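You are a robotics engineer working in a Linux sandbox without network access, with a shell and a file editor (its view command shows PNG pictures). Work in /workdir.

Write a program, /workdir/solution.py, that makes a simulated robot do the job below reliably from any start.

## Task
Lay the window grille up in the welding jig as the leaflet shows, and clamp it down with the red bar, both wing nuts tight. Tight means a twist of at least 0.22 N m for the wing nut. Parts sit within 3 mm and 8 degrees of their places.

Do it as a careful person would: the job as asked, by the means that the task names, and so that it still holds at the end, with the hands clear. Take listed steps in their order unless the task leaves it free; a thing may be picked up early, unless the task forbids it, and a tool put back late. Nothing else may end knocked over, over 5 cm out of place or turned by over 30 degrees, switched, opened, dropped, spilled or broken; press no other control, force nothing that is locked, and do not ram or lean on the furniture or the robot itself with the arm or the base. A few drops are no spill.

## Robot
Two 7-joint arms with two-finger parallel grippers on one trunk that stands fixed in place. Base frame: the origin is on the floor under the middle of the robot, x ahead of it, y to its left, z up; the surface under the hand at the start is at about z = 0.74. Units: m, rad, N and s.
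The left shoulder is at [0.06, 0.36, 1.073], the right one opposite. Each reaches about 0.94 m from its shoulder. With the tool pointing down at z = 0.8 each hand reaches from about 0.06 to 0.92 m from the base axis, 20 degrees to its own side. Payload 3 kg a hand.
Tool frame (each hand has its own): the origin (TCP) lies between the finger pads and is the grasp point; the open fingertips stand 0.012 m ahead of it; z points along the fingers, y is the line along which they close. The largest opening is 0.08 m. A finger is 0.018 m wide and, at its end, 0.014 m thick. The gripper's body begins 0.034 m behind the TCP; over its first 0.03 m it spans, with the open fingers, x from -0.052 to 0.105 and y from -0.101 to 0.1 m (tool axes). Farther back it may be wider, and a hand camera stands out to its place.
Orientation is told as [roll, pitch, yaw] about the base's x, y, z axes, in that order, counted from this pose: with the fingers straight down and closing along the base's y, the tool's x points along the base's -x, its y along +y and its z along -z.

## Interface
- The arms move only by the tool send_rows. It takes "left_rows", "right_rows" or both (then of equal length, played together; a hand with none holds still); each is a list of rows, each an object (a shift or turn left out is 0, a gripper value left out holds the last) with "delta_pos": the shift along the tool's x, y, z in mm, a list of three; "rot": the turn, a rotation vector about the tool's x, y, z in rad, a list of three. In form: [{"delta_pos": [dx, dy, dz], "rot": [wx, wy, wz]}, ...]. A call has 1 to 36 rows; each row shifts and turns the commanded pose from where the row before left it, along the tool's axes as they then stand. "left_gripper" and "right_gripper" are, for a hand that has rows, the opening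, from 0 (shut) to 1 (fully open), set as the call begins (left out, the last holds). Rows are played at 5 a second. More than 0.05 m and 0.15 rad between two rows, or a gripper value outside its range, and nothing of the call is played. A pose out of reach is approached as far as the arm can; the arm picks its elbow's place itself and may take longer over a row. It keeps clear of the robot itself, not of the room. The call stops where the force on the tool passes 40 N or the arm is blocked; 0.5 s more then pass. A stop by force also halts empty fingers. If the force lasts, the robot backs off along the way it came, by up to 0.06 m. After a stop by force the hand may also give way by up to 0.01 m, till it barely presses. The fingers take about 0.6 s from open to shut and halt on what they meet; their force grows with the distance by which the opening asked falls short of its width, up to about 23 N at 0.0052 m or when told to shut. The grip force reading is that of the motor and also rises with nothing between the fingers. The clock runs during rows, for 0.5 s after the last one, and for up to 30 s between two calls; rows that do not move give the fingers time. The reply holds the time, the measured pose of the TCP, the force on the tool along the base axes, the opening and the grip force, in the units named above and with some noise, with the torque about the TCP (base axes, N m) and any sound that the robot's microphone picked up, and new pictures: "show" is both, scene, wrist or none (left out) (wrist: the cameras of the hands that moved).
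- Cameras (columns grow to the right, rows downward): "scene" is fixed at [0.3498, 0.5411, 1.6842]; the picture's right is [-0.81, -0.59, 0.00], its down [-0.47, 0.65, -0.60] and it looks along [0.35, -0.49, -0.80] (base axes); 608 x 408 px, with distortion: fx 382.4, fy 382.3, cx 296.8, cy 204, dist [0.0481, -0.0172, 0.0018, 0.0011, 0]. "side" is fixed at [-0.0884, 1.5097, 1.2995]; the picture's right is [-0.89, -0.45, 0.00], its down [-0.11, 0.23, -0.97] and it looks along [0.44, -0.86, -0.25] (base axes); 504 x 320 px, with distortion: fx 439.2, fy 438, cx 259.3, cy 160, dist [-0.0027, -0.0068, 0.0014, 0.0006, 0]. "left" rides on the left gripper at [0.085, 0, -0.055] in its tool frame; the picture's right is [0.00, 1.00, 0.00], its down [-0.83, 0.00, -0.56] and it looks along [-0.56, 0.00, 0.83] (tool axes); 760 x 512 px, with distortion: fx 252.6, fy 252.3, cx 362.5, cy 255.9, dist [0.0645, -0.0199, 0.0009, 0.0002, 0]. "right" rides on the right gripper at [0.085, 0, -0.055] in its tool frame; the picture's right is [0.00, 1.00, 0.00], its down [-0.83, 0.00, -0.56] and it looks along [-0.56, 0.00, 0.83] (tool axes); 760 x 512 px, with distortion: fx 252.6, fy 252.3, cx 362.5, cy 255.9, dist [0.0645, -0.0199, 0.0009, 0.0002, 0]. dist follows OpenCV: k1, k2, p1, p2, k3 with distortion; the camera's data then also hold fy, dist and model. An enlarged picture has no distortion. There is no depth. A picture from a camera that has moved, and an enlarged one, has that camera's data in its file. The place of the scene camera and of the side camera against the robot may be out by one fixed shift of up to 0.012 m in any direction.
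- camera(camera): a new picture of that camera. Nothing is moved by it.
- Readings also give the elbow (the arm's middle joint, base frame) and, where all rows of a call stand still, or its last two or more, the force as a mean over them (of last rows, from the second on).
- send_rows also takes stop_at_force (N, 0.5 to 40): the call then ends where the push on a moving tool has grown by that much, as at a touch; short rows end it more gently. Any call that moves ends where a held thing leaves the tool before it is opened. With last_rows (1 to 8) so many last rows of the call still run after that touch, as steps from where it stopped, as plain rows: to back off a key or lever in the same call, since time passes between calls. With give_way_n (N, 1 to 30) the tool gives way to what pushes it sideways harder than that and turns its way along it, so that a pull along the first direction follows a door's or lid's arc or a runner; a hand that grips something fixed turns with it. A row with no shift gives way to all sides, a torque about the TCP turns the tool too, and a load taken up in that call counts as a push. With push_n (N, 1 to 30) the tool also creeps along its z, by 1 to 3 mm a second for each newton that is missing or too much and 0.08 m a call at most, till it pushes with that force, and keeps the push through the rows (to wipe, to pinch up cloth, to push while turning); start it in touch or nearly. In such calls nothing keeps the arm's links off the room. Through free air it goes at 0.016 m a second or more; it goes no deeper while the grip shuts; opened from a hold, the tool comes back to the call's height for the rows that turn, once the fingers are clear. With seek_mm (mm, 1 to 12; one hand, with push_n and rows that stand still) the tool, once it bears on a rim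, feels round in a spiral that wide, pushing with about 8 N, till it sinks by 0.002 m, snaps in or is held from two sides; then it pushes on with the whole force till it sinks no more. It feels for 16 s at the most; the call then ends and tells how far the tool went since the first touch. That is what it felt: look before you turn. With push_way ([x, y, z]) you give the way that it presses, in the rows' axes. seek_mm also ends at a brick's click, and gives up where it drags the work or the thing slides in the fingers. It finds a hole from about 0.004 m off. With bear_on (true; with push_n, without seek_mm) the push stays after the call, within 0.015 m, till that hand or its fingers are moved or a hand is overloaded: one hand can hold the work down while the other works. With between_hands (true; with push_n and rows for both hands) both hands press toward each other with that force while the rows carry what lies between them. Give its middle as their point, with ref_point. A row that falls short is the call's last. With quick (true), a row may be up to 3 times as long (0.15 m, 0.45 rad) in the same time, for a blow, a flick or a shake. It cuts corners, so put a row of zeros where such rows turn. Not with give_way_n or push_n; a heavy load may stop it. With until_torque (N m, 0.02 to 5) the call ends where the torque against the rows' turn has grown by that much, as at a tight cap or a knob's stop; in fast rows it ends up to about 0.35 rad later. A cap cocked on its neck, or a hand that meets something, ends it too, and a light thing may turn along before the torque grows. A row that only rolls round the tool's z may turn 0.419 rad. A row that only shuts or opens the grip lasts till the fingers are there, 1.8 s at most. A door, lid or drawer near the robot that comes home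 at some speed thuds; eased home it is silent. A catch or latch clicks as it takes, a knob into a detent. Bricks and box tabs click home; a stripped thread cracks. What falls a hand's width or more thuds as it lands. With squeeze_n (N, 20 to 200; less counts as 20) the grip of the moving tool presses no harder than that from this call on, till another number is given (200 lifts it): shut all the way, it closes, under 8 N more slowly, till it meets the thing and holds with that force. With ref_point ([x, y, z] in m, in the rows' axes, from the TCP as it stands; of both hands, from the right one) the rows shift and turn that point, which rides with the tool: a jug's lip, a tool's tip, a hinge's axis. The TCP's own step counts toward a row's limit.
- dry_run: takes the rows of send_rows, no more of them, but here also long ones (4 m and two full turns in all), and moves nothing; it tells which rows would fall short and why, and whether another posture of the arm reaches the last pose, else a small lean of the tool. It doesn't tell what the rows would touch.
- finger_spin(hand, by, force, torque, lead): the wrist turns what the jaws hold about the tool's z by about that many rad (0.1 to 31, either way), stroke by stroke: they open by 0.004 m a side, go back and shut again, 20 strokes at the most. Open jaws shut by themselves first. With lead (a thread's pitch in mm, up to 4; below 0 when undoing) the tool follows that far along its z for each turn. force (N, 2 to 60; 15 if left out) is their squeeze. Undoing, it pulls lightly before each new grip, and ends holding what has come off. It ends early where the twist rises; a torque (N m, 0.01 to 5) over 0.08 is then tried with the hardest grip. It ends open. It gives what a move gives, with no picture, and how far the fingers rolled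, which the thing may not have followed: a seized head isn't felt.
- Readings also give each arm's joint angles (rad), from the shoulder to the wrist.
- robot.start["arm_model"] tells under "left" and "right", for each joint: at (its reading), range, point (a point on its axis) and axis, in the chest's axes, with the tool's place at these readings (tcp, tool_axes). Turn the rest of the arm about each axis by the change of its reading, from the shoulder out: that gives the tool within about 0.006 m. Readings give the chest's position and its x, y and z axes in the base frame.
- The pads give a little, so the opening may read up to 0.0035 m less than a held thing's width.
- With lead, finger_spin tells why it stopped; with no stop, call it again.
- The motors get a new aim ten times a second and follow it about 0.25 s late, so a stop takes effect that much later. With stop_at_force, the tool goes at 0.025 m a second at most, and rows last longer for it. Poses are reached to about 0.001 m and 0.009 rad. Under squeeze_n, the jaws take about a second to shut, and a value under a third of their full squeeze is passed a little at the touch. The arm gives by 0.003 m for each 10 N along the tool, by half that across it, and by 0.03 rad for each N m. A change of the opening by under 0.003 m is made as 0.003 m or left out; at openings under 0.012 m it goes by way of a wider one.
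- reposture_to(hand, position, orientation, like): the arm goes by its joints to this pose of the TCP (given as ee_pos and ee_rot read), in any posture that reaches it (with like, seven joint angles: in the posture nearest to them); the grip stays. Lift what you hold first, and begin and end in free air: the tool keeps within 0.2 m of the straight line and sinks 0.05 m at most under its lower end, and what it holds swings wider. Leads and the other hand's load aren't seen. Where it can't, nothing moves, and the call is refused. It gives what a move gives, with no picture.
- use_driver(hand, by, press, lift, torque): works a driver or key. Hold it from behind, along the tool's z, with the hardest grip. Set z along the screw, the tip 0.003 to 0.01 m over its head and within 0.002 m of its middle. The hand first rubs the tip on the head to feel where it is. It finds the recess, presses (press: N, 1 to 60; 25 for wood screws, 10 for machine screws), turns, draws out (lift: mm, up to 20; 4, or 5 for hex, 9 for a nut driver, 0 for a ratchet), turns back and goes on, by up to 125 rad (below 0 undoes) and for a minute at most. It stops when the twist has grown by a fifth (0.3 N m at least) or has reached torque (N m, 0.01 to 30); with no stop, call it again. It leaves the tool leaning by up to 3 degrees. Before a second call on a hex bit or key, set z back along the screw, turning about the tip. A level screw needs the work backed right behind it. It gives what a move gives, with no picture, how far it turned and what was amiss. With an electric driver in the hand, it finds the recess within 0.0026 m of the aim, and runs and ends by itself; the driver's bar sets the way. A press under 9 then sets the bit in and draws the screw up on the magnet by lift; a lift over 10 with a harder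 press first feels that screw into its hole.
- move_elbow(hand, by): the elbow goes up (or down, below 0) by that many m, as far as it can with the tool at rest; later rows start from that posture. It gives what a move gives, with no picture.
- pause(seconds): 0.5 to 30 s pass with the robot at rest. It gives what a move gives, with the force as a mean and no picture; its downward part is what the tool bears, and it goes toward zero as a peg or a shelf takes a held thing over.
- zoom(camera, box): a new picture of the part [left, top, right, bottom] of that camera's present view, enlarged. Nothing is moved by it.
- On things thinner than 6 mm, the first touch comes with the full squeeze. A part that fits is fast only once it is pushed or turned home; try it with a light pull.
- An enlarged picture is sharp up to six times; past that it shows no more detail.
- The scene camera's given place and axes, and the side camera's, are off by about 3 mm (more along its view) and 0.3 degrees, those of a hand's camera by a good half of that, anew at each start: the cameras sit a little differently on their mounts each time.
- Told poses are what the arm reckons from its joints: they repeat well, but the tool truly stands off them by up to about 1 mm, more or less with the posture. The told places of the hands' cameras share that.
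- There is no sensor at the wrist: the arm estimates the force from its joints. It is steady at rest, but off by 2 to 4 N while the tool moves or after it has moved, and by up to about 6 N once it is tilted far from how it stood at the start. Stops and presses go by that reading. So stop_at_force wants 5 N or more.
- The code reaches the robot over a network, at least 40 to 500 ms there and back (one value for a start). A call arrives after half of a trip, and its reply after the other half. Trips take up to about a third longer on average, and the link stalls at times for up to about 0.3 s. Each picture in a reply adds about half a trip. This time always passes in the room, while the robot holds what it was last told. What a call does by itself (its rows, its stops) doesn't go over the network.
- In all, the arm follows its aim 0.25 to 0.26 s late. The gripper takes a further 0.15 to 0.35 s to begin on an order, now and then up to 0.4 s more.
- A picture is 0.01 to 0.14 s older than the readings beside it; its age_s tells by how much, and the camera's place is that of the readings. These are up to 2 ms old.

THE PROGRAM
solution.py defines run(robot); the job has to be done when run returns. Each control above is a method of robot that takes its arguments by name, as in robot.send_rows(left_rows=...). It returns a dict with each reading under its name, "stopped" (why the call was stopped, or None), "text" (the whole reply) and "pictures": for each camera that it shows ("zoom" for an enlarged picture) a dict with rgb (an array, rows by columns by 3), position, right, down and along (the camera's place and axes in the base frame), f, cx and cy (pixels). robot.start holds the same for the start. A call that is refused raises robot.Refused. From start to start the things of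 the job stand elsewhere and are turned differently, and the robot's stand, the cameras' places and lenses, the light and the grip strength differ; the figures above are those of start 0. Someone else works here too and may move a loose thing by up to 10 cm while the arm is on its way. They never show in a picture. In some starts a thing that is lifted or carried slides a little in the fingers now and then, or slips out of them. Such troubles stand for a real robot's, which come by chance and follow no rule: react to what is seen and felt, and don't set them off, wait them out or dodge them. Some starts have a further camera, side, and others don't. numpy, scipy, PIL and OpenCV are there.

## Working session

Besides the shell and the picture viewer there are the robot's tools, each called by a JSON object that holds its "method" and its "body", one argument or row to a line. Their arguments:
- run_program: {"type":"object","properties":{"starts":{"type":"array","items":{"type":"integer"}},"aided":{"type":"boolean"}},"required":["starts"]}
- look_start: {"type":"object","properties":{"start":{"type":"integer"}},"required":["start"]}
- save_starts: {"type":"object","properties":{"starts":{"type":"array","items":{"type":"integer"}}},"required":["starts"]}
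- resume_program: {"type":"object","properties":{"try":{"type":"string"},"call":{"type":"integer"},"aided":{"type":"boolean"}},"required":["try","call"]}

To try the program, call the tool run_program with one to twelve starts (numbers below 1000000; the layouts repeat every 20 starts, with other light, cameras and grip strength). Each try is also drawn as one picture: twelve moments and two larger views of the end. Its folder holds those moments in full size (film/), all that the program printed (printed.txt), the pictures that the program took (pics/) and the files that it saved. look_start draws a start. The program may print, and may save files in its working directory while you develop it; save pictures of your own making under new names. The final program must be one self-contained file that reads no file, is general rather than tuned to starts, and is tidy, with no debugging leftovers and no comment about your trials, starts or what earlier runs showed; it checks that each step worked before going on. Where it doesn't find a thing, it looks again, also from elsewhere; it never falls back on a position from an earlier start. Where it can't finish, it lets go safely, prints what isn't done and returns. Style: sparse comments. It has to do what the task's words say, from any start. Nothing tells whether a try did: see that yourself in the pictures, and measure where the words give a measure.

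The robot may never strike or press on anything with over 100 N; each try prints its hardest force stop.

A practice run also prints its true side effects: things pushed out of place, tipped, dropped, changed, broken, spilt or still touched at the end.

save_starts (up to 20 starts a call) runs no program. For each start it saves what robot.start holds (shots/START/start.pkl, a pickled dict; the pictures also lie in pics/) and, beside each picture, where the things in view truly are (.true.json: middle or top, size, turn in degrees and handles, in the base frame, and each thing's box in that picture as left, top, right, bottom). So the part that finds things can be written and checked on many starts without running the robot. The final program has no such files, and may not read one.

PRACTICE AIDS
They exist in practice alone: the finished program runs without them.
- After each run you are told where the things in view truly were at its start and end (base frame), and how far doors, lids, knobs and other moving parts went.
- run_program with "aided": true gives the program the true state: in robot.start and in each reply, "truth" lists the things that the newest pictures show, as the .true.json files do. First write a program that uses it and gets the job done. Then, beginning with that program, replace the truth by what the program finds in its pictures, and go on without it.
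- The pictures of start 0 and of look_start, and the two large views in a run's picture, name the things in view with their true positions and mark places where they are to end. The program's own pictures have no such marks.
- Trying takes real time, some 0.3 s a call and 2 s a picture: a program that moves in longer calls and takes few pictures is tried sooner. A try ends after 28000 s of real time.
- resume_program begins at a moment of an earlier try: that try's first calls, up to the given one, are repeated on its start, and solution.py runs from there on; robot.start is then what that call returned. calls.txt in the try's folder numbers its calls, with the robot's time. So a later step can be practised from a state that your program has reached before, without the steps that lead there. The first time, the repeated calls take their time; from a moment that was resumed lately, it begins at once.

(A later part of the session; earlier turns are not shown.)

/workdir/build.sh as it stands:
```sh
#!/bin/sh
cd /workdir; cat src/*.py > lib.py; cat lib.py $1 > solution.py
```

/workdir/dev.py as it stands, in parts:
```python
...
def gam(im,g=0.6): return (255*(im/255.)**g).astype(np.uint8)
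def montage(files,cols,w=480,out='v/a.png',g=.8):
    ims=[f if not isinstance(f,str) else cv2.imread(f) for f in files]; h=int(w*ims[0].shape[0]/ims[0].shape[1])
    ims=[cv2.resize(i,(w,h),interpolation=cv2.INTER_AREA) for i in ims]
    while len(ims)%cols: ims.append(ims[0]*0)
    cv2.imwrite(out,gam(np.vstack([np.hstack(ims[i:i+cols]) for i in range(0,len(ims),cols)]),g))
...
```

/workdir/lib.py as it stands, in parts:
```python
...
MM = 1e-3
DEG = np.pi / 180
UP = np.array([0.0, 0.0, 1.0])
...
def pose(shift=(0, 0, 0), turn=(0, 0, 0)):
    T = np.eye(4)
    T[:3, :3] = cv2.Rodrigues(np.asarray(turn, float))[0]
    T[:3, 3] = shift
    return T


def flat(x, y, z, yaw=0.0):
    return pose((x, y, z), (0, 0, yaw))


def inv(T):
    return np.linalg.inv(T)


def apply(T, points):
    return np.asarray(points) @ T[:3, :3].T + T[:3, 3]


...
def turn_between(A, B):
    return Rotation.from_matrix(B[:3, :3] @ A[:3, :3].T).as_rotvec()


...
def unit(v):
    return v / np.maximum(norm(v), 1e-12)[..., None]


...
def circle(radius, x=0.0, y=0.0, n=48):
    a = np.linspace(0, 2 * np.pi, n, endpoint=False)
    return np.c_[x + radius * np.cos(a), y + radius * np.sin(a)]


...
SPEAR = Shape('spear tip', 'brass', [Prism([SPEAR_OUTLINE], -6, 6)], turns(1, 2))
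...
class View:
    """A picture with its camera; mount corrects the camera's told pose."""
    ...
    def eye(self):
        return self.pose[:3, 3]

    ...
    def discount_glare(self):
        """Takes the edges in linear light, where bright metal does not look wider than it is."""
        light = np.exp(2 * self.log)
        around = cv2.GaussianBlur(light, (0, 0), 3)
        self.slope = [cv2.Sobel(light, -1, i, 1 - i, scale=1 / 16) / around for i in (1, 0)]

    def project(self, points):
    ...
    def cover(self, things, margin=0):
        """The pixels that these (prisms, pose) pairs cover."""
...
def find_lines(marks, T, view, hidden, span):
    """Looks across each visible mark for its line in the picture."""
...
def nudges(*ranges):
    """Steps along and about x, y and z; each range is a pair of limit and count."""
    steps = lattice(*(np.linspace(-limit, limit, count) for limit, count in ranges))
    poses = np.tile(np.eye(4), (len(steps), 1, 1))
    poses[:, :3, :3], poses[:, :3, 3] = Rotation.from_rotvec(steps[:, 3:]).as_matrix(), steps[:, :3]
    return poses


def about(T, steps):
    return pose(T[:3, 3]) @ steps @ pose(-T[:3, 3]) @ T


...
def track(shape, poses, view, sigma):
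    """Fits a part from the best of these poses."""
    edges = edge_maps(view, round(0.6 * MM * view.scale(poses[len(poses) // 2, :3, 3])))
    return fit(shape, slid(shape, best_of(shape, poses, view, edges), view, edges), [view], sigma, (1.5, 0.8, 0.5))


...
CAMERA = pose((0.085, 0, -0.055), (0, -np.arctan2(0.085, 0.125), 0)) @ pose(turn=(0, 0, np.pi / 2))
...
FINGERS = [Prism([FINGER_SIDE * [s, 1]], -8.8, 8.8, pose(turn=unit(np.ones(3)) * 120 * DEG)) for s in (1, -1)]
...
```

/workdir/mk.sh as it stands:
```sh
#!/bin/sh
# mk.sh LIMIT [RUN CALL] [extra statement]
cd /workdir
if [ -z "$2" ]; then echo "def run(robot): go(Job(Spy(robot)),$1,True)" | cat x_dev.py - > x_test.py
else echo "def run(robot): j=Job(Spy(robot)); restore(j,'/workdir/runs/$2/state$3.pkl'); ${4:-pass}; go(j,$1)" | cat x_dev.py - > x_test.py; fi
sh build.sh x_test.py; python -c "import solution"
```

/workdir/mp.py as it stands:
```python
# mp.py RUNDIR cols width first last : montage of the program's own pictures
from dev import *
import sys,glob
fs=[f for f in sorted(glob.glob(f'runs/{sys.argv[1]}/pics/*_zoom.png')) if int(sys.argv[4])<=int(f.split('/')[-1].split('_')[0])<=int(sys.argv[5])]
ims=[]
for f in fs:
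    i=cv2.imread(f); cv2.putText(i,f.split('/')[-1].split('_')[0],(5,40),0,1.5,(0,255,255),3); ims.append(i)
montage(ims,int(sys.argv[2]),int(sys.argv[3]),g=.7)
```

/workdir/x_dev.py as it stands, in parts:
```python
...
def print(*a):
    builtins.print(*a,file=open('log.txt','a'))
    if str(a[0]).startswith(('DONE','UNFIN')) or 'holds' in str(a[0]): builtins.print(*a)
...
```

View /workdir/v/a.png

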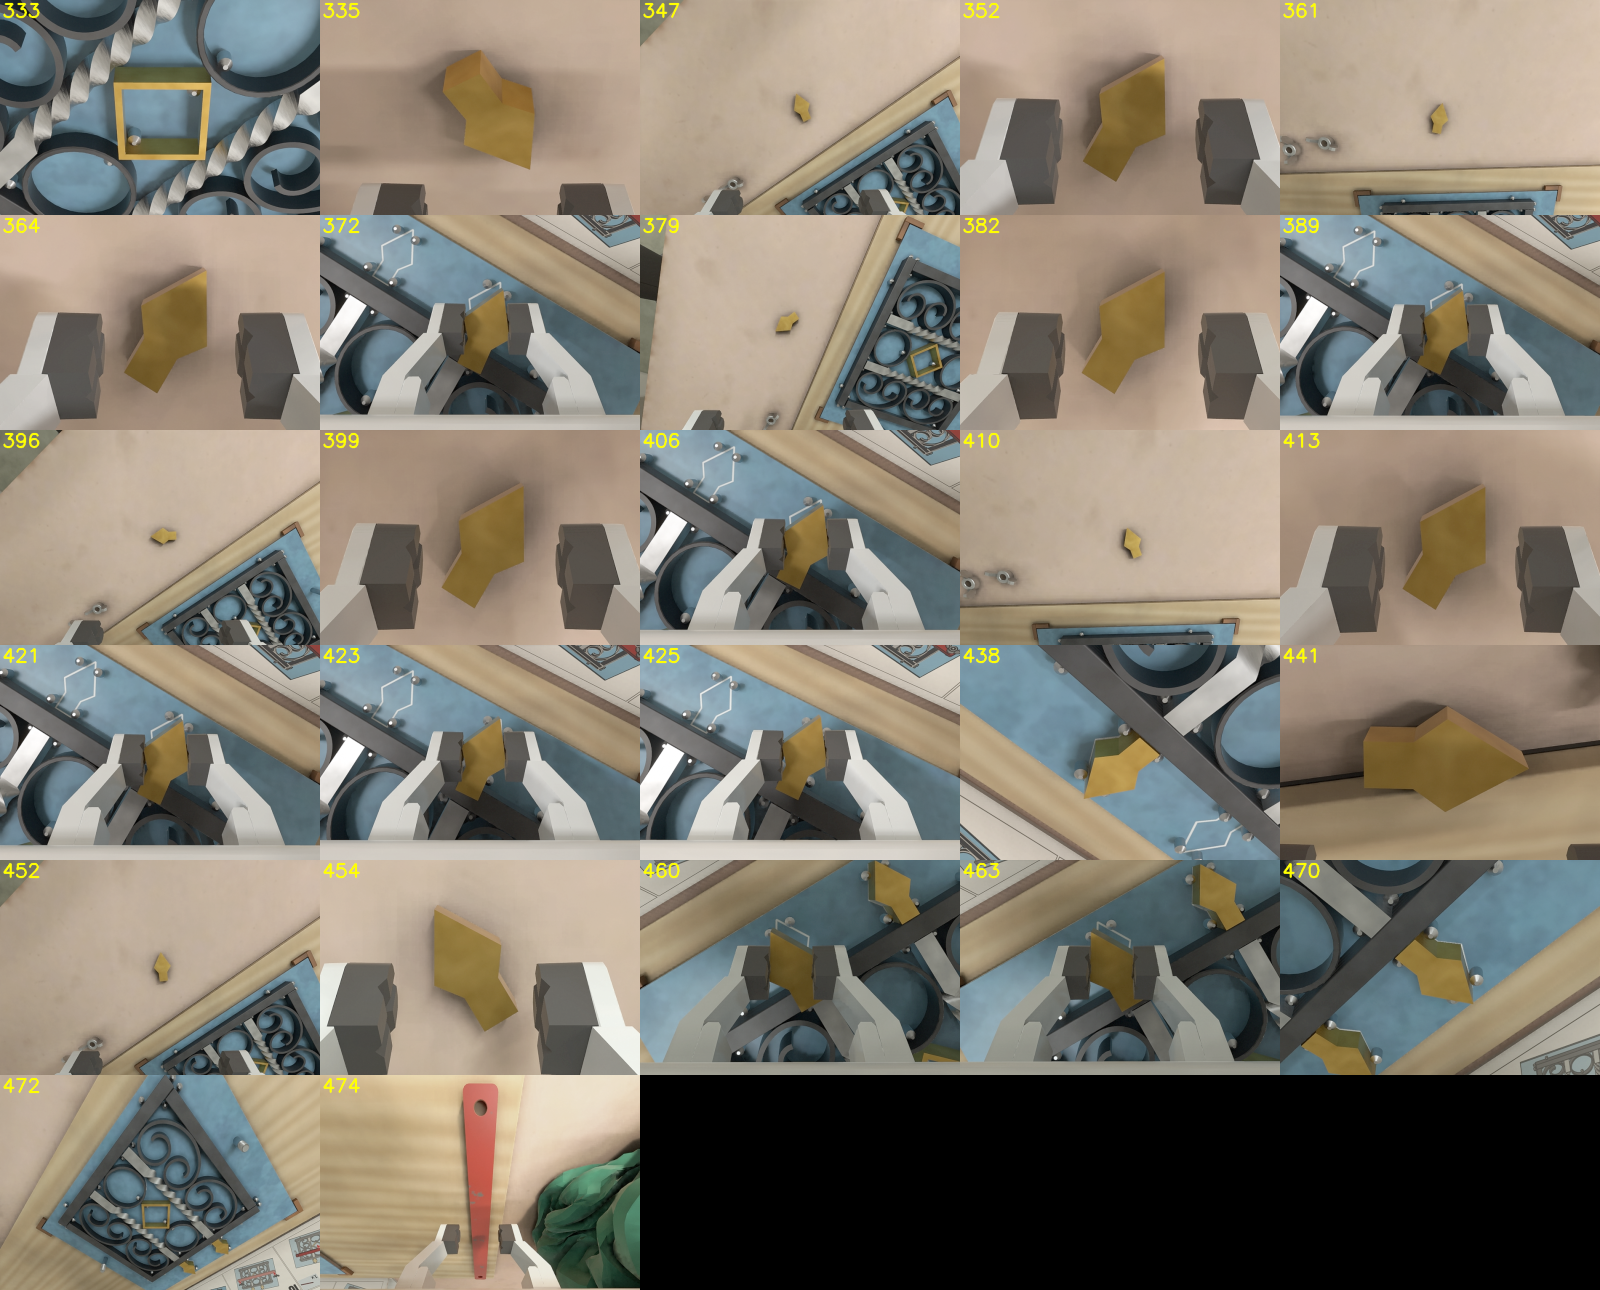

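```bash
cd /workdir && export OMP_NUM_THREADS=1; cat src/20_vision.py; grep -n "^def track" -A32 src/25_detect.py; python mp.py 046_start166 6 266 476 690
```

```text
# ---------------------------------------------------------------- vision

class View:
    """A picture with its camera; mount corrects the camera's told pose."""

    def __init__(self, picture, mount=np.eye(4)):
        self.rgb = np.ascontiguousarray(picture['rgb'], np.float32)
        axes = np.c_[picture['right'], picture['down'], picture['along']]
        self.pose = pose(picture['position'], Rotation.from_matrix(axes).as_rotvec()) @ mount
        self.focal = np.array([picture['f'], picture.get('fy', picture['f'])])
        self.centre = np.array([picture['cx'], picture['cy']]) - 0.5
        self.dist = picture.get('dist')
        self.size = np.array(self.rgb.shape[1::-1])
        self.log = np.log(cv2.GaussianBlur(self.rgb, (0, 0), 0.8) + 20)
        self.slope = [cv2.Sobel(self.log, -1, i, 1 - i, scale=1 / 8) for i in (1, 0)]
        self.hidden, self.screens = self.blank(), []

    @property
    def eye(self):
        return self.pose[:3, 3]

    def blank(self):
        return np.zeros(self.rgb.shape[:2], np.uint8)

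    def discount_glare(self):
        """Takes the edges in linear light, where bright metal does not look wider than it is."""
        light = np.exp(2 * self.log)
        around = cv2.GaussianBlur(light, (0, 0), 3)
        self.slope = [cv2.Sobel(light, -1, i, 1 - i, scale=1 / 16) / around for i in (1, 0)]

    def project(self, points):
        q = (np.asarray(points) - self.eye) @ self.pose[:3, :3]
        p = np.clip(q[..., :2] / np.maximum(q[..., 2:], 5 * MM), -20, 20)
        if self.dist is not None:
            k1, k2, p1, p2, k3 = self.dist
            r2 = np.minimum((p ** 2).sum(-1, keepdims=True), 4)
            p = p * (1 + k1 * r2 + k2 * r2 ** 2 + k3 * r2 ** 3 + 2 * (p @ [p2, p1])[..., None]) + r2 * [p2, p1]
        return p * self.focal + self.centre

    def on_level(self, pixels, z):
        p = (np.asarray(pixels) - self.centre) / self.focal
        ray = p @ self.pose[:3, :2].T + self.pose[:3, 2]
        return self.eye + ray * (z - self.eye[2]) / np.minimum(ray[..., 2:], -1e-3)

    def scale(self, point):
        """Pixels per metre."""
        return self.focal[0] / np.maximum((point - self.eye) @ self.pose[:3, 2], 0.02)

    def scale_on(self, level):
        return self.scale(self.on_level(self.size / 2, level[2, 3]))

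    def shows(self, pixels, hidden=None):
        inside = ((pixels > 3) & (pixels < self.size - 4)).all(-1)
        cell = np.where(inside[..., None], pixels + 0.5, 0).astype(int)
        return inside & ((self.hidden if hidden is None else hidden)[cell[..., 1], cell[..., 0]] == 0)

    def cover(self, things, margin=0):
        """The pixels that these (prisms, pose) pairs cover."""
        mask = self.blank()
        for prisms, T in things:
            for prism in prisms:
                low, high = ([np.round(self.project(apply(T, rim)) * 4).astype(np.int32) for rim in prism.rims(z)]
                             for z in (prism.z0, prism.z1))
                for cap in (low, high):
                    cv2.fillPoly(mask, cap, 1, shift=2)
                for a, b in zip(low, high):
                    for quad in np.stack([a, b, np.roll(b, 1, 0), np.roll(a, 1, 0)], 1):
                        cv2.fillConvexPoly(mask, quad, 1, shift=2)
        return cv2.dilate(mask, np.ones((2 * margin + 1,) * 2, np.uint8))


def sample(image, pixels):
    """The image's values at an (n, m, 2) array of pixels."""
    return cv2.remap(image, np.ascontiguousarray(pixels, np.float32), None, cv2.INTER_LINEAR)


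Lines = collections.namedtuple('Lines', 'chosen pixels normal scale reach offset strength')


def find_lines(marks, T, view, hidden, span):
    """Looks across each visible mark for its line in the picture."""
    world = apply(T, marks.points)
    keep = marks.seen_from(apply(inv(T), view.eye)) & view.shows(view.project(world), hidden)
    for part in view.screens:
        keep[keep] = ~part.shape.hides(apply(inv(part.pose), world[keep]), apply(inv(part.pose), view.eye))
    if keep.sum() < 3:
        return None
    points, world, ridge = marks.points[keep], world[keep], marks.ridge[keep]
    pixels = view.project(world)
    tangent = unit(view.project(apply(T, points + marks.tangents[keep] * 0.1 * MM)) - pixels)
    normal = tangent @ [[0, 1], [-1, 0]]
    scale = view.scale(world)
    reach = np.maximum(span * scale, 2.0)
    steps = np.linspace(-1, 1, 2 * int(np.clip(reach.max(), 5, 30)) + 1)
    probe = pixels[:, None] + normal[:, None] * (reach[:, None] * steps)[..., None]
    probes = [probe + (tangent * k * np.maximum(0.4 * MM * scale, 0.7)[:, None])[:, None] for k in (-1, 0, 1)]
    gx, gy = (sum(sample(g, p) for p in probes) / 3 for g in view.slope)
    nx, ny = normal.T[:, :, None, None]
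    response = norm(gx * nx + gy * ny) - norm(gy * nx - gx * ny)
    if ridge.any():
        side = (normal * np.maximum(0.7 * MM * scale, 1.5)[:, None])[:, None]
        red = np.ascontiguousarray(view.log[..., 0])
        left, middle, right = (sum(sample(red, p + k * side) for p in probes) / 3 for k in (-1, 0, 1))
        response = np.where(ridge[:, None], (middle - (left + right) / 2 - 0.4 * np.abs(left - right)) / 4, response)
    a, b, c = response[:, :-2], response[:, 1:-1], response[:, 2:]
    peaks = (b >= a) & (b > c) & (b > 0.014)
    best = np.where(peaks, np.sqrt(np.abs(b)) * np.exp(-1.2 * steps[1:-1] ** 2), 0).argmax(1)
    rows = np.arange(len(best))
    a, b, c = a[rows, best], b[rows, best], c[rows, best]
    offset = (steps[best + 1] + (steps[1] - steps[0]) * (a - c) / np.minimum(2 * (a - 2 * b + c), -1e-9)) * reach
    found = peaks[rows, best]
    offset = np.where(found, offset, reach)
    return Lines(keep, pixels + normal * offset[:, None], normal, scale, reach, offset, found * np.clip(b / 0.04, 0, 1))


@dataclass
class Fit:
    pose: np.ndarray
    score: float
    count: int


def fit(marks, T, views, sigma, spans=(2.5, 1.2, 0.7), hidden=None, prior=None):
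    """Fits a pose to the lines in the views.

    sigma tells how far it may stray from the prior: mm along and degrees about the base's axes.
    The score is the share of the visible marks that lie on a line.
    """
    prior = T if prior is None else prior
    hidden = hidden or [view.hidden for view in views]
    stiffness = np.diag(1 / (np.array(sigma) * np.repeat([MM, DEG], 3)) ** 2)
    for span in spans:
        seen = [(view, find_lines(marks, T, view, mask, span * MM)) for view, mask in zip(views, hidden)]
        for slack in (1.0, 0.6, 0.35, 0.25):
            A = stiffness.copy()
            b = stiffness @ np.r_[prior[:3, 3] - T[:3, 3], turn_between(T, prior)]
            for view, lines in seen:
                if lines is None:
                    continue
                chosen, target, normal, scale, reach, _, strength = lines
                world = apply(T, marks.points[chosen])
                pixels = view.project(world)
                miss = ((target - pixels) * normal).sum(1)
                nudged = view.project(world[:, None] + np.eye(3) * 0.1 * MM) - pixels[:, None]
                J = (nudged * normal[:, None]).sum(2) / (0.1 * MM)
                J = np.c_[J, np.cross(world - T[:3, 3], J)]
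                weight = strength / (1 + (miss / (slack * reach)) ** 2) ** 2 / (1.5 ** 2 + (0.3 * MM * scale) ** 2)
                A += (J.T * weight) @ J
                b += (J.T * weight) @ miss
            step = np.linalg.solve(A, b)
            T = moved(T, step[:3], step[3:])
    hits, due, count = 0.0, 1e-6, 0
    for view, mask in zip(views, hidden):
        lines = find_lines(marks, T, view, mask, 0.6 * MM)
        if lines is not None:
            hit = (np.abs(lines.offset) < 0.6 * lines.reach) * np.minimum(2 * lines.strength, 1)
            outline = marks.outline_from(apply(inv(T), view.eye))[lines.chosen]
            hits, due, count = hits + hit.sum(), due + np.where(outline, 1, 0.3 + 0.7 * hit).sum(), count + len(hit)
    return Fit(T, hits / due, count)
258:def track(shape, poses, view, sigma):
259-    """Fits a part from the best of these poses."""
260-    edges = edge_maps(view, round(0.6 * MM * view.scale(poses[len(poses) // 2, :3, 3])))
261-    return fit(shape, slid(shape, best_of(shape, poses, view, edges), view, edges), [view], sigma, (1.5, 0.8, 0.5))
262-
263-
264-def find_again(part, view):
265-    """Fits a loose part in a close view. If it fits badly, it may lean otherwise or lie higher than it seemed."""
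266-    shape, level = part.shape, tilt_of(part.pose) < DEG
267-    spin = (2 * MM / shape.radius, 5)
268-    steps = nudges((5 * MM, 11), (5 * MM, 11), (0, 1) if level else (2 * MM, 3), (0, 1), (0, 1), spin)
269-    seen = track(shape, about(part.pose, steps), view, (3, 3, 0.5, 0.02, 0.02, 5) if level else (3, 3, 1, 4, 4, 5))
270-    if level and seen.score > (0.72 if shape in BARS else 0.85):
271-        return seen
272-    ray = unit(part.view.eye - part.at)
273-    ranges = [[(40 if shape in SQUARE_BARS else 24) * DEG], [min(24 * DEG, 12 * MM / shape.radius)]]
274-    axes = flat(0, 0, 0, yaw_of(part.pose))[:3, :2].T * ranges
275-    steps = nudges((3 * MM, 5), (3 * MM, 5), (0, 1), (0, 1), (0, 1), (spin[0], 3))
276-    steps = np.concatenate([pose(ray * up * MM) @ steps for up in range(-4, 15, 3)])
277-    wide = max((track(shape, about(moved(part.pose, turn=tilt @ axes), steps), view, (3, 3, 2, 6, 6, 6))
278-                for tilt in lattice(*[np.linspace(-1, 1, 5)] * 2)), key=lambda result: result.score)
279-    if wide.score > max(seen.score + 0.06, 0.76):
280-        seen = wide
281-    elif level:
282-        return seen
283-    both = fit(shape, seen.pose, [view, part.view], (5, 5, 5, 6, 6, 6))
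284-    return fit(shape, both.pose, [view], (3, 3, 0.3, 1, 1, 3), (1.2, 0.7)) if both.score > 0.65 else seen
285-
286-
287-def with_end_found(shape, T, view):
288-    """The bar shifted so that its nearer end lies on the first sharp edge across its top, or None."""
289-    side, xs = np.sign(apply(inv(T), view.eye)[0]), np.arange(-14, 14, 0.1) * MM
290-    points = lattice(side * (shape.high[0] + xs), np.linspace(-4, 4, 17) * MM, [shape.high[2]])
```

View /workdir/v/a.png

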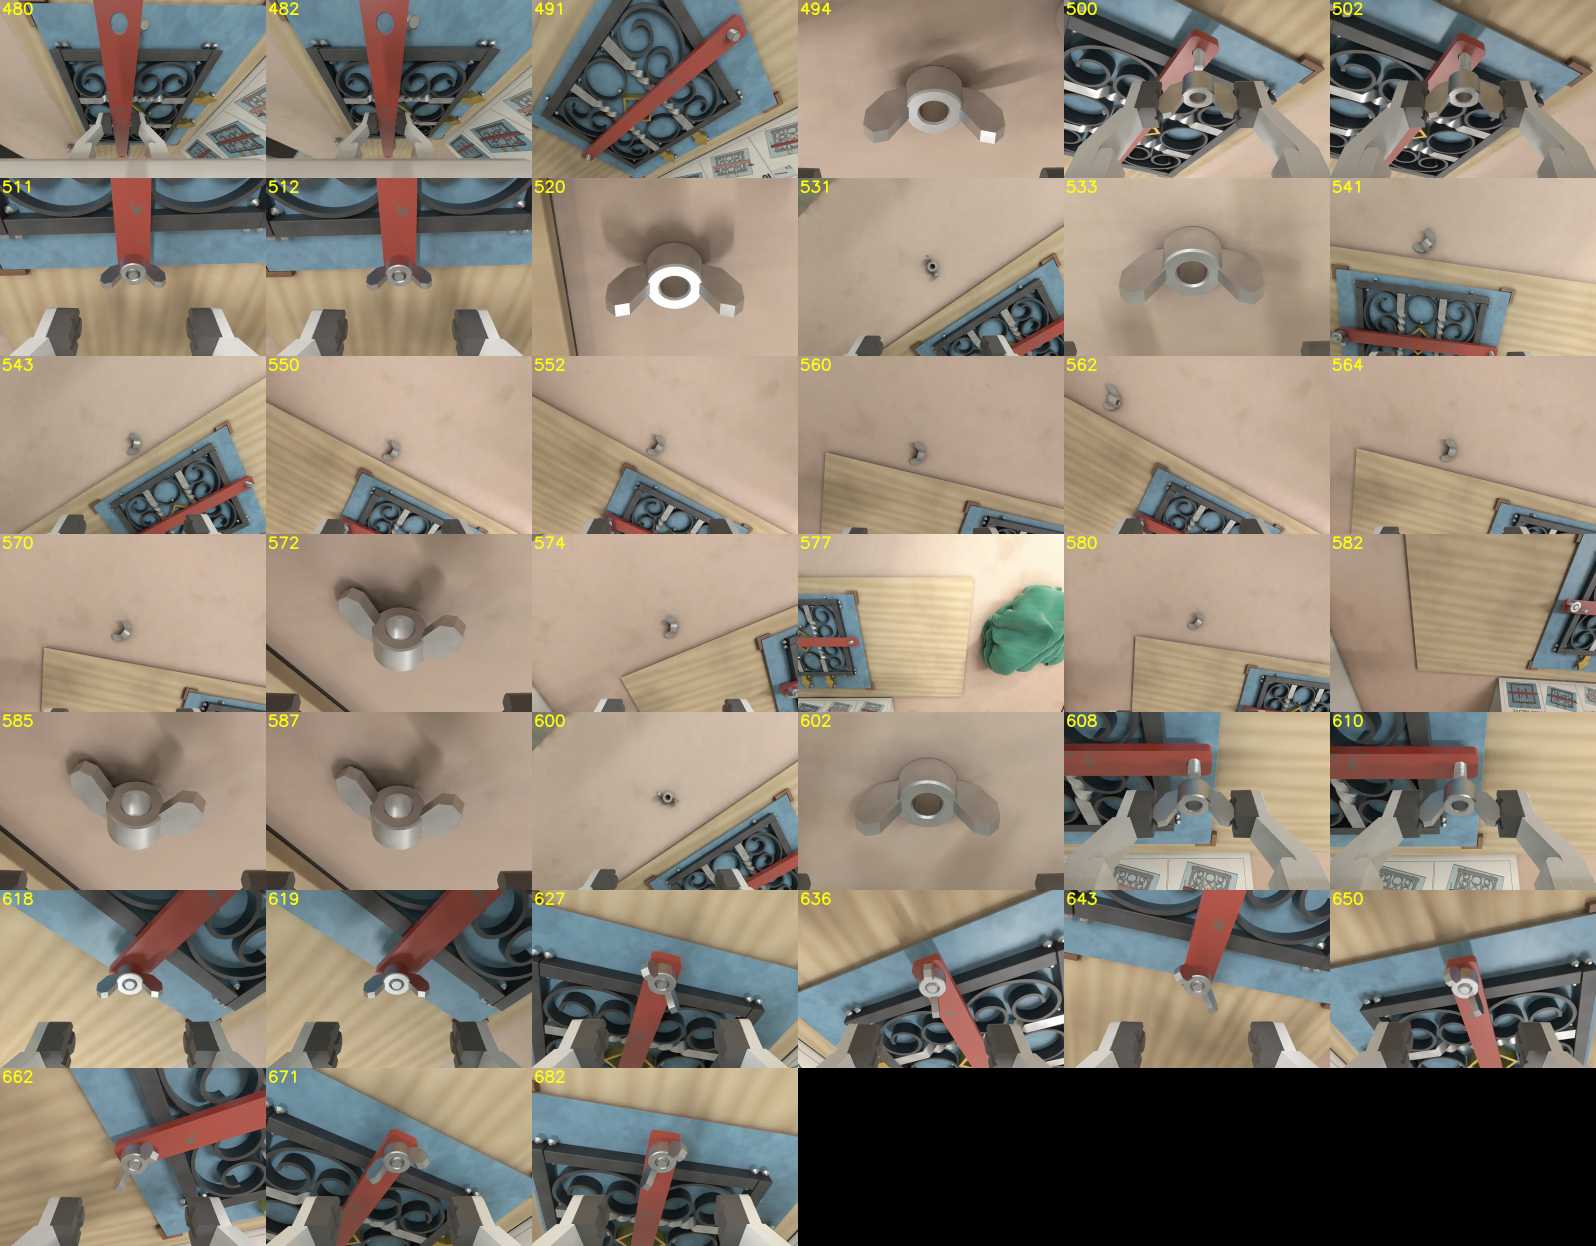

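```bash
cd /workdir && export OMP_NUM_THREADS=1; cat runs/046_start166/pics/372_zoom.json; echo; sed -n '/^class Marks/,/^SHAPES/p' src/10_shapes.py | head -190; sed -n '/^def edge_maps/,/^def track/p' src/25_detect.py | head -90
```

```text
{"position": [0.8979, 0.0056, 0.8921], "right": [0.5141, -0.8578, 0.0023], "down": [-0.8536, -0.5118, -0.0976], "along": [0.0849, 0.0482, -0.9953], "f": 488.1, "cx": 393.5, "cy": 68.0, "age_s": 0.028}
class Marks:
    """Points on lines that a camera can find: edges, or with ridge set, bright strokes."""

    def __init__(self, points, tangents, ridge=False):
        self.points, self.tangents = points, tangents
        self.ridge = np.broadcast_to(ridge, len(points))

    def seen_from(self, eye):
        return np.ones(len(self.points), bool)

    def outline_from(self, eye):
        return np.ones(len(self.points), bool)


class Shape(Marks):
    """A part: its prisms, its colour and the turns that leave it looking the same."""

    def __init__(self, name, colour, prisms, symmetries, spacing=2.0):
        self.name, self.colour, self.prisms, self.symmetries = name, colour, prisms, symmetries
        edges = np.vstack([prism.edges(spacing * MM) for prism in prisms if prism.sharp])
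        edges = edges[self.distance(edges[:, 0] + edges[:, 2] * MM - edges[:, 3] * MM) > 0]
        super().__init__(edges[:, 0], edges[:, 1])
        self.faces = edges[:, 2:]
        self.corners = np.vstack([rim for p in prisms for z in (p.z0, p.z1) for rim in p.rims(z)])
        self.low, self.high = self.corners.min(0), self.corners.max(0)
        self.radius = norm(self.corners).max()
        grid = lattice(*(np.arange(a + 0.7 * MM, b, 1.5 * MM) for a, b in zip(self.low, self.high)))
        self.body = grid[self.distance(grid) < -0.5 * MM]
        self.skin = np.vstack([prism.skin(1.4 * MM) for prism in prisms])
        self.sparse = self.body[np.random.default_rng(0).permutation(len(self.body))[:150]]

    def distance(self, points):
        return np.min([prism.distance(points) for prism in self.prisms], axis=0)

    def hides(self, points, eye):
        steps = np.array([1, 2, 3.5, 5, 7, 9, 11, 13, 16, 20]) * MM
        return self.distance(points[:, None] + unit(eye - points)[:, None] * steps[:, None]).min(1) < -0.3 * MM

    def seen_from(self, eye):
        return ~self.hides(self.points, eye)

    def outline_from(self, eye):
        return (self.faces * (eye - self.points)[:, None]).sum(2).min(1) < 0


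def turns(about_z, about_x=1, about_y=1):
    return [pose(turn=(0, 0, 2 * np.pi * i / about_z)) @ pose(turn=(2 * np.pi * j / about_x, 0, 0))
            @ pose(turn=(0, 2 * np.pi * k / about_y, 0))
            for k in range(about_y) for j in range(about_x) for i in range(about_z)]


def scroll_line():
    half = np.array([(0, 26.5), (21.0, 21.75), (34.45, 10.7), (40.15, -3.75), (34.7, -19.95), (21.3, -26.45),
                     (7.5, -19.95), (3.4, -6.15), (8.7, 3.35), (17.0, 6.4), (24.55, 3.85), (27.6, -0.75),
                     (28.05, -4.0)])
    line = np.vstack([half[:0:-1] * [-1, 1], half])
    s = np.r_[0, np.cumsum(norm(np.diff(line, axis=0)))]
    return CubicSpline(s, line)(np.linspace(0, s[-1], 110))


def strip(line, width):
    side = unit(np.gradient(line, axis=0)) @ [[0, 1], [-1, 0]] * width / 2
    return np.vstack([line + side, (line - side)[::-1]])


def bar(x0, x1, sharp=True, bevel=0.0):
    return Prism([rectangle(x0, x1, bevel - 6, 6 - bevel)], -6, 6, sharp=sharp)


def mirrored(half):
    return np.vstack([half, np.array(half)[::-1] * [1, -1]])


SCROLL_LINE = scroll_line()
SPEAR_OUTLINE = np.array([(-20, -6), (-8, -6), (0, -12), (20, 0), (0, 12), (-8, 6), (-20, 6)], float)
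CLAMP_OUTLINE = mirrored([(-142, -7), (-140.8, -9.8), (-138, -11), (138, -11), (140.8, -9.8), (142, -7)])
WING = np.array([(7.5, -4), (15, -1), (20, 7), (20, 13), (17, 16), (13, 15), (7.5, 6)])
STUD_SPAN, STUD_HEIGHT = 130.1, 32
THREAD_START, FREE_RUN, THREAD_LEAD = 6.5 * MM, 7.35 * MM, 1.25 * MM

RAIL = Shape('long rail', 'iron', [bar(-109.5, 109.5, bevel=0.2)], turns(2, 4), 1.2)
PLAIN = Shape('plain bar', 'iron', [bar(-84, 84, bevel=0.2)], turns(2, 4), 1.2)
TWISTED = Shape('twisted bar', 'iron', [bar(-84, -50), bar(-50, 50, False), bar(50, 84)], turns(2, 4))
SCROLL = Shape('scroll', 'iron', [Prism([strip(SCROLL_LINE, 3)], -6, 6)], turns(1, 1, 2), 2.5)
RING = Shape('ring', 'iron', [Prism([circle(27.6), circle(24.8)], -5.6, 5.6)], turns(24, 2))
DIAMOND = Shape('diamond', 'brass', [Prism([circle(27.6, n=4), circle(23.4, n=4)], -6, 6)], turns(4, 2), 1.5)
SPEAR = Shape('spear tip', 'brass', [Prism([SPEAR_OUTLINE], -6, 6)], turns(1, 2))
CLAMP = Shape('clamp bar', 'red', [Prism([CLAMP_OUTLINE, circle(4.5, -STUD_SPAN), circle(4.5, STUD_SPAN)], -4, 4)],
              turns(2, 2), 1.2)
NUT = Shape('wing nut', 'steel', [Prism([circle(8.85), circle(4.3)], -5.6, 5.6)]
            + [Prism([WING * [s, 1]], -2.2, 2.2, pose(turn=(np.pi / 2, 0, 0))) for s in (1, -1)], turns(2))
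SQUARE_BARS = (RAIL, PLAIN, TWISTED)
BARS = (CLAMP,) + SQUARE_BARS
SHAPES = BARS + (SCROLL, RING, DIAMOND, SPEAR, NUT)
def edge_maps(view, spread):
    """For eight directions, whether an edge runs across it within so many pixels."""
    maps = []
    for angle in np.arange(8) * np.pi / 8:
        c, s = np.float32(np.cos(angle)), np.float32(np.sin(angle))
        edge = norm(view.slope[0] * c + view.slope[1] * s) - 1.5 * norm(view.slope[1] * c - view.slope[0] * s)
        across = np.zeros((3, 3), np.uint8)
        for k in (-1, 0, 1):
            across[1 + round(k * s), 1 + round(k * c)] = 1
        edge = ramp(edge, 0.008, 0.04) * (edge >= cv2.dilate(edge, across))
        edge = cv2.dilate(edge, np.ones((2 * max(round(spread), 1) + 1,) * 2, np.uint8))
        maps.append(cv2.GaussianBlur(edge, (0, 0), max(spread / 2, 0.6)))
    return np.array(maps)


def edge_pixels(shape, poses, view, chosen):
    """Where these marks fall in the picture, and the direction across each."""
    points = shape.points[chosen]
    a, b = (view.project(apply_each(poses, p)) for p in (points, points + shape.tangents[chosen] * MM))
    return a, np.round(np.arctan2((b - a)[..., 1], (b - a)[..., 0]) / (np.pi / 8) + 4).astype(int) % 8


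@functools.cache
def few_marks(shape, eye, count):
    seen = np.flatnonzero(shape.seen_from(np.array(eye)))
    return seen[np.linspace(0, len(seen) - 1, count).astype(int)]


def marks_for(shape, T, view, count):
    eye = (view.eye - T[:3, 3]) @ T[:3, :3]
    cell = 0.04 if norm(eye) > 0.2 else 0.02
    return few_marks(shape, tuple(np.round(eye / cell) * cell), count)


@functools.cache
def toppled(shape):
    """The turns in which a squat part can rest other than on its face."""
    if shape not in (DIAMOND, SPEAR, NUT):
        return []
    hull = ConvexHull(shape.corners)
    heights = -(hull.equations[:, :3] @ shape.body.mean(0) + hull.equations[:, 3])
    downs = [-UP]
    for i in np.argsort(heights):
        down = hull.equations[i, :3]
        foot = shape.body.mean(0) + down * heights[i]
        if (hull.equations @ np.r_[foot, 1]).max() < 0.1 * MM and all(
                other @ S[:3, :3] @ down < 0.94 for other in downs for S in shape.symmetries):
            downs.append(down)
    return [pose(turn=lean_onto(down, -UP)) for down in downs[1:]]


def leans(shape, spot, jig):
    """The ways in which a part at this spot may lean."""
    q = apply(inv(jig), spot)
    ways = [s * np.eye(3)[i] for i in (0, 1) for s, edge in zip((-1, 1), BOARD[:, i])
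            if -12 * MM < s * (q[i] - edge) and outside(BOARD, q) < shape.radius + 5 * MM]
    if len(ways) == 2:
        ways.append(unit(ways[0] + ways[1]))
    angles = (15, 28, 40) if shape.radius < 0.028 else (15,) if shape.radius < 0.06 else ()
    return [np.eye(4)] + [pose(turn=np.cross(UP, jig[:3, :3] @ way) * a * DEG) for way in ways for a in angles]


def match(shape, view, colour, edges, box, jig, rests):
    """The resting poses in which the shape best matches the picture, its middle within the box of pixels."""
    x, y, w, h = box
    middle = np.array([x + w // 2, y + h // 2])
    spot = view.on_level(middle, jig[2, 3])
    scale = view.scale(spot)
    if max(w, h) > 0.18 * view.focal[0]:
        halves = ([(x, y, w // 2, h), (x + w // 2, y, w - w // 2, h)] if w > h else
                  [(x, y, w, h // 2), (x, y + h // 2, w, h - h // 2)])
        return [found for half in halves for found in match(shape, view, colour, edges, half, jig, rests)]
    poses = []
    for rest in rests:
        upright = rest[2, 2] > 0.99
        period = 2 * np.pi / (sum(S[2, 2] > 0.99 for S in shape.symmetries) if upright else 1)
        spins = np.array([flat(0, 0, 0, yaw) for yaw in np.arange(0, period, 2.2 * MM / shape.radius)])
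        poses += [pose(spot) @ lean @ spins @ rest for lean in (leans(shape, spot, jig) if upright else [np.eye(4)])]
    poses = np.concatenate(poses)
    q = apply_each(inv(jig) @ poses, shape.points[::3])
    poses[:, :3, 3] = view.on_level(middle, spot[2] + (ground(q) - q[..., 2]).max(1, keepdims=True))

    def cells(pixels):
        return np.round(pixels).astype(int) @ [1, view.size[0]]

    def mean_of(image, middles, offsets, which):
        return sum(image.take(middles + column[which], mode='clip') for column in offsets.T) / offsets.shape[1]

    stride = max(round(1.6 * MM * scale), 1)
    places = lattice(np.arange(x, x + w, stride), np.arange(y, y + h, stride))
```

```bash
cd /workdir && export OMP_NUM_THREADS=1; cat > t23.py <<'E'
from dev import *
from lib import *
import json,sys
np.set_printoptions(precision=1,suppress=True)
def load(run,n,width):
    p=json.load(open(f'runs/{run}/pics/{n:03d}_zoom.json')); p['rgb']=cv2.imread(f'runs/{run}/pics/{n:03d}_zoom.png')[:,:,::-1]
    v=View(p); tool=v.pose@inv(CAMERA)
    v.hidden=v.cover([([f],tool@pose((0,s*width/2,0))) for f,s in zip(FINGERS,(1,-1))],3); v.discount_glare()
    return v,tool
ims=[]
for n in (372,389,406,421,425,460):
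    v,tool=load('046_start166',n,.019)
    best=None
    for dx in np.arange(-8,9,4)*MM:
      for dz in (-10,-6,-2):
        g=flat(*(tool[:3,3]+UP*dz*MM+unit(tool[:3,0]*[1,1,0])*dx),0)
        steps=nudges((3*MM,7),(3*MM,7),(2*MM,3),(0,1),(0,1),(4*DEG,5))
        r=track(SPEAR,about(g,steps),v,(2,2,2,2,2,2))
        if best is None or r.score>best.score: best=r
    print(n,round(best.score,2),best.count,(inv(tool)@best.pose)[:3,3]*1e3,turn_between(np.eye(4),best.pose)/DEG)
    L=find_lines(SPEAR,best.pose,v,v.hidden,.6*MM); hit=(np.abs(L.offset)<.6*L.reach)*np.minimum(2*L.strength,1)
    im=gam(v.rgb[:,:,::-1].astype(np.uint8),.7).copy(); im[v.hidden>0]=im[v.hidden>0]*.7
    px=v.project(apply(best.pose,SPEAR.points[L.chosen])); c=px.mean(0).astype(int)
    im=cv2.resize(im,None,fx=2,fy=2,interpolation=cv2.INTER_CUBIC)
    for u,h in zip(px,hit): cv2.circle(im,tuple((u*2+.5).astype(int).tolist()),2,(0,int(255*h),int(255*(1-h))),-1)
    ims.append(im[max(c[1]*2-260,0):,max(c[0]*2-260,0):][:520,:520])
montage(ims,3,520,g=1)
E
python t23.py
```

```text
372 0.96 54 [-7.8  0.4  8. ] [-0.3  0.2  6.2]
389 0.94 54 [-7.7  0.4  8.3] [0.  0.3 6.7]
406 0.93 54 [-7.9  0.4  8.2] [0.2 0.2 6. ]
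421 0.98 54 [-7.9  0.4  8.2] [-0.1  0.2  6.6]
425 0.86 58 [-10.2   0.7   9. ] [ 0.1 -0.6  0.7]
460 0.94 54 [-5.9 -1.8 11.4] [ 0.1 -0.  -1.2]
```

View /workdir/v/a.png

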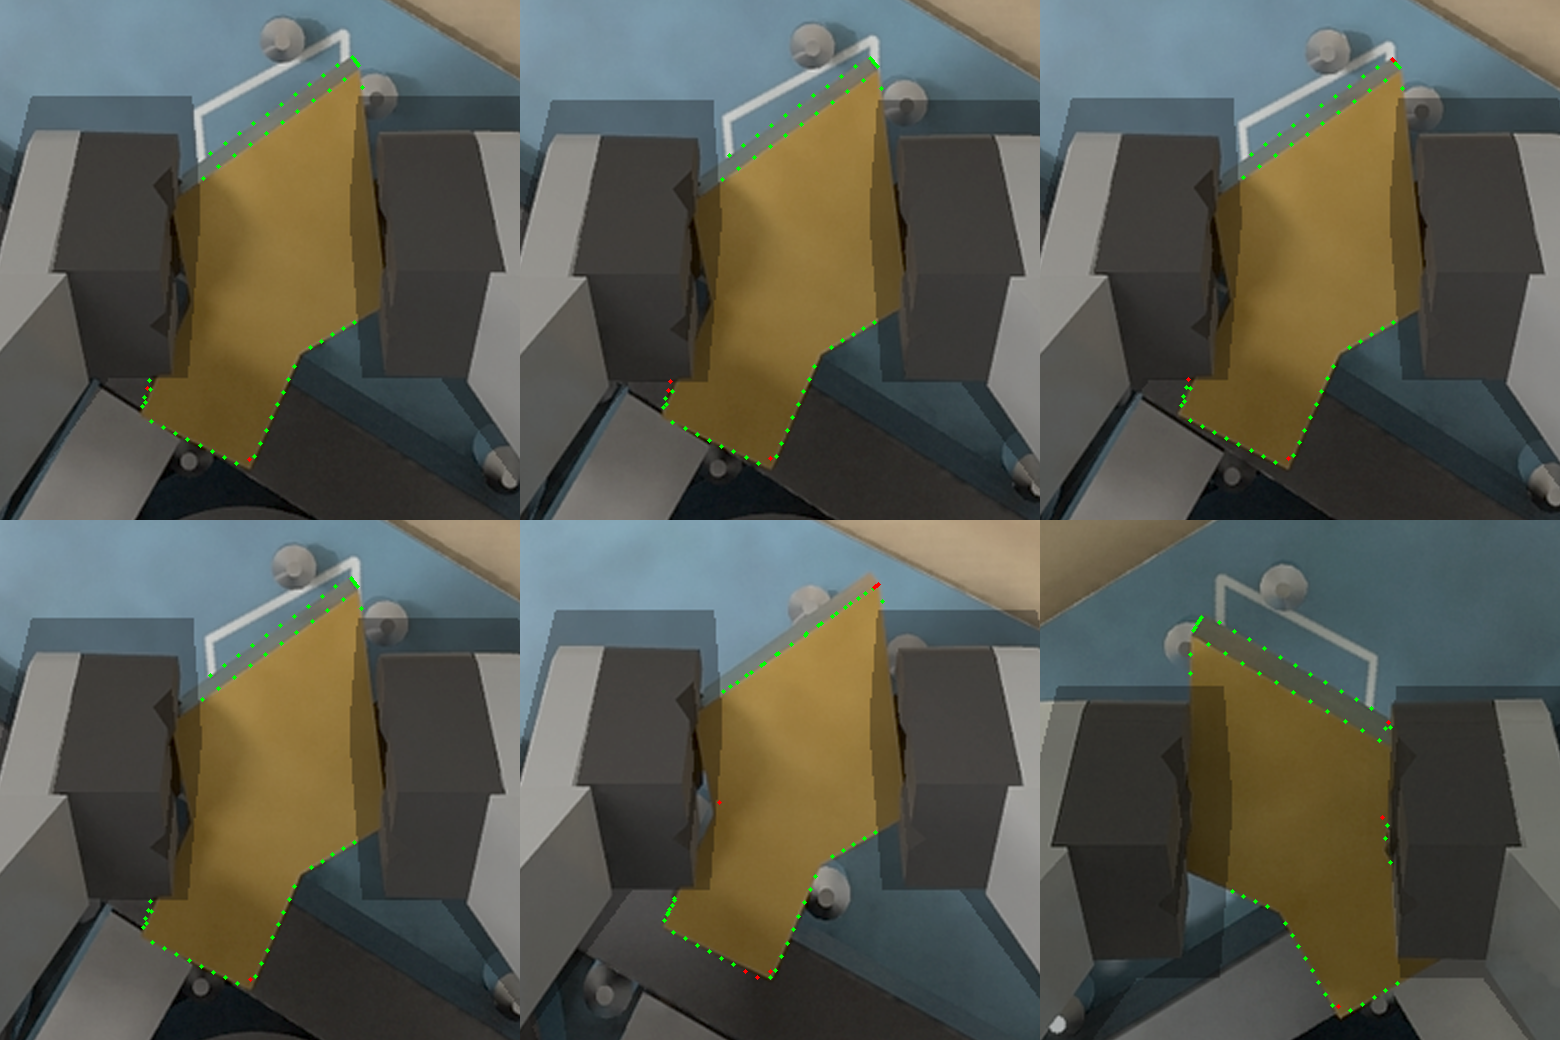

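```bash
cd /workdir; sh mk.sh 40
```

```text
(no output)
```

{"method": "run_program", "body": {
  "starts": [166,176],
  "aided": true
}}

```text
start 166: the program ran to its end; ended at 1719 s after 552 calls; force stops 0; side effects: none; picture: runs/047_start166/film.png
truly, at the start (base frame, m): long rail middle [0.775, 0.351, 0.756], turned -90.0 degrees; long rail middle [0.775, 0.387, 0.756], turned -90.0 degrees; plain bar middle [0.775, 0.279, 0.756], turned -90.0 degrees; plain bar middle [0.775, 0.315, 0.756], turned -90.0 degrees; twisted bar middle [0.775, 0.207, 0.756], turned -90.0 degrees; twisted bar middle [0.775, 0.243, 0.756], turned -90.0 degrees; iron scroll middle [0.873, -0.185, 0.756], turned -90.0 degrees; iron scroll middle [0.901, -0.273, 0.756], turned 66.0 degrees; iron scroll middle [0.87, -0.415, 0.754], turned 174.0 degrees; iron scroll middle [0.744, -0.182, 0.756], turned 180.0 degrees; iron ring middle [0.773, -0.271, 0.756], turned -90.0 degrees; iron ring middle [0.74, -0.415, 0.753], turned 167.0 degrees; brass diamond middle [0.547, -0.401, 0.746], turned 30.0 degrees; brass spear tip middle [0.479, -0.284, 0.746], turned -57.0 degrees; brass spear tip middle [0.603, -0.261, 0.751], turned -8.0 degrees; clamp bar middle [0.775, 0.427, 0.754], turned -90.0 degrees
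truly, at the end (base frame, m): long rail middle [0.666, 0.026, 0.762], turned -180.0 degrees; long rail middle [0.848, 0.025, 0.762], turned 180.0 degrees; plain bar middle [0.757, 0.129, 0.762], turned 90.0 degrees; plain bar middle [0.757, -0.079, 0.762], turned -90.0 degrees; twisted bar middle [0.758, 0.06, 0.762], turned -90.0 degrees; twisted bar middle [0.757, -0.01, 0.762], turned -90.0 degrees; iron scroll middle [0.714, -0.044, 0.762], turned 89.0 degrees; iron scroll middle [0.8, 0.095, 0.762], turned -90.0 degrees; iron scroll middle [0.715, 0.095, 0.762], turned -90.0 degrees; iron scroll middle [0.798, -0.045, 0.762], turned 90.0 degrees; iron ring middle [0.813, 0.026, 0.762], turned -125.0 degrees; iron ring middle [0.701, 0.025, 0.762], turned 129.0 degrees; brass diamond middle [0.757, 0.025, 0.762], turned -1.0 degrees; brass spear tip middle [0.874, -0.009, 0.762], turned -90.0 degrees; brass spear tip middle [0.875, 0.06, 0.762], turned -90.0 degrees; clamp bar middle [0.757, 0.026, 0.772], turned -180.0 degrees
the right wing nut holds 0.53 N m
the left wing nut holds 1.04 N m
DONE 552 mishaps 6 elbow 0.144 cpu 85

start 176: the program ran to its end; ended at 1457 s after 538 calls; force stops 0; side effects: none; picture: runs/047_start176/film.png
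truly, at the start (base frame, m): long rail middle [0.775, 0.351, 0.756], turned -90.0 degrees; long rail middle [0.775, 0.387, 0.756], turned -90.0 degrees; plain bar middle [0.775, 0.279, 0.756], turned -90.0 degrees; plain bar middle [0.867, 0.313, 0.756], turned 93.0 degrees; twisted bar middle [0.775, 0.207, 0.756], turned -90.0 degrees; twisted bar middle [0.775, 0.243, 0.756], turned -90.0 degrees; iron scroll middle [0.873, -0.185, 0.756], turned -90.0 degrees; iron scroll middle [0.925, -0.271, 0.756], turned -96.0 degrees; iron scroll middle [0.895, -0.382, 0.756], turned 134.0 degrees; iron scroll middle [0.759, -0.185, 0.756], turned -90.0 degrees; iron ring middle [0.773, -0.271, 0.756], turned -90.0 degrees; iron ring middle [0.773, -0.357, 0.756], turned -90.0 degrees; brass diamond middle [0.486, -0.257, 0.746], turned -122.0 degrees; brass spear tip middle [0.692, -0.284, 0.756], turned -52.0 degrees; brass spear tip middle [0.608, -0.174, 0.752], turned -22.0 degrees; clamp bar middle [0.775, 0.427, 0.754], turned -90.0 degrees
truly, at the end (base frame, m): long rail middle [0.666, 0.025, 0.762], turned -180.0 degrees; long rail middle [0.848, 0.025, 0.762], turned -180.0 degrees; plain bar middle [0.757, -0.079, 0.762], turned -90.0 degrees; plain bar middle [0.756, 0.129, 0.762], turned -90.0 degrees; twisted bar middle [0.757, 0.06, 0.762], turned -90.0 degrees; twisted bar middle [0.756, -0.01, 0.762], turned -90.0 degrees; iron scroll middle [0.714, -0.044, 0.762], turned 90.0 degrees; iron scroll middle [0.715, 0.094, 0.762], turned -90.0 degrees; iron scroll middle [0.799, 0.094, 0.762], turned -90.0 degrees; iron scroll middle [0.799, -0.044, 0.762], turned 90.0 degrees; iron ring middle [0.701, 0.026, 0.762], turned -135.0 degrees; iron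 ring middle [0.813, 0.025, 0.762], turned -41.0 degrees; brass diamond middle [0.757, 0.025, 0.762], turned -179.0 degrees; brass spear tip middle [0.874, -0.009, 0.762], turned -90.0 degrees; brass spear tip middle [0.874, 0.06, 0.762], turned -89.0 degrees; clamp bar middle [0.757, 0.025, 0.772], turned -180.0 degrees
the right wing nut holds 0.43 N m
the left wing nut holds 0.64 N m
DONE 538 mishaps 2 elbow 0.176 cpu 75
```

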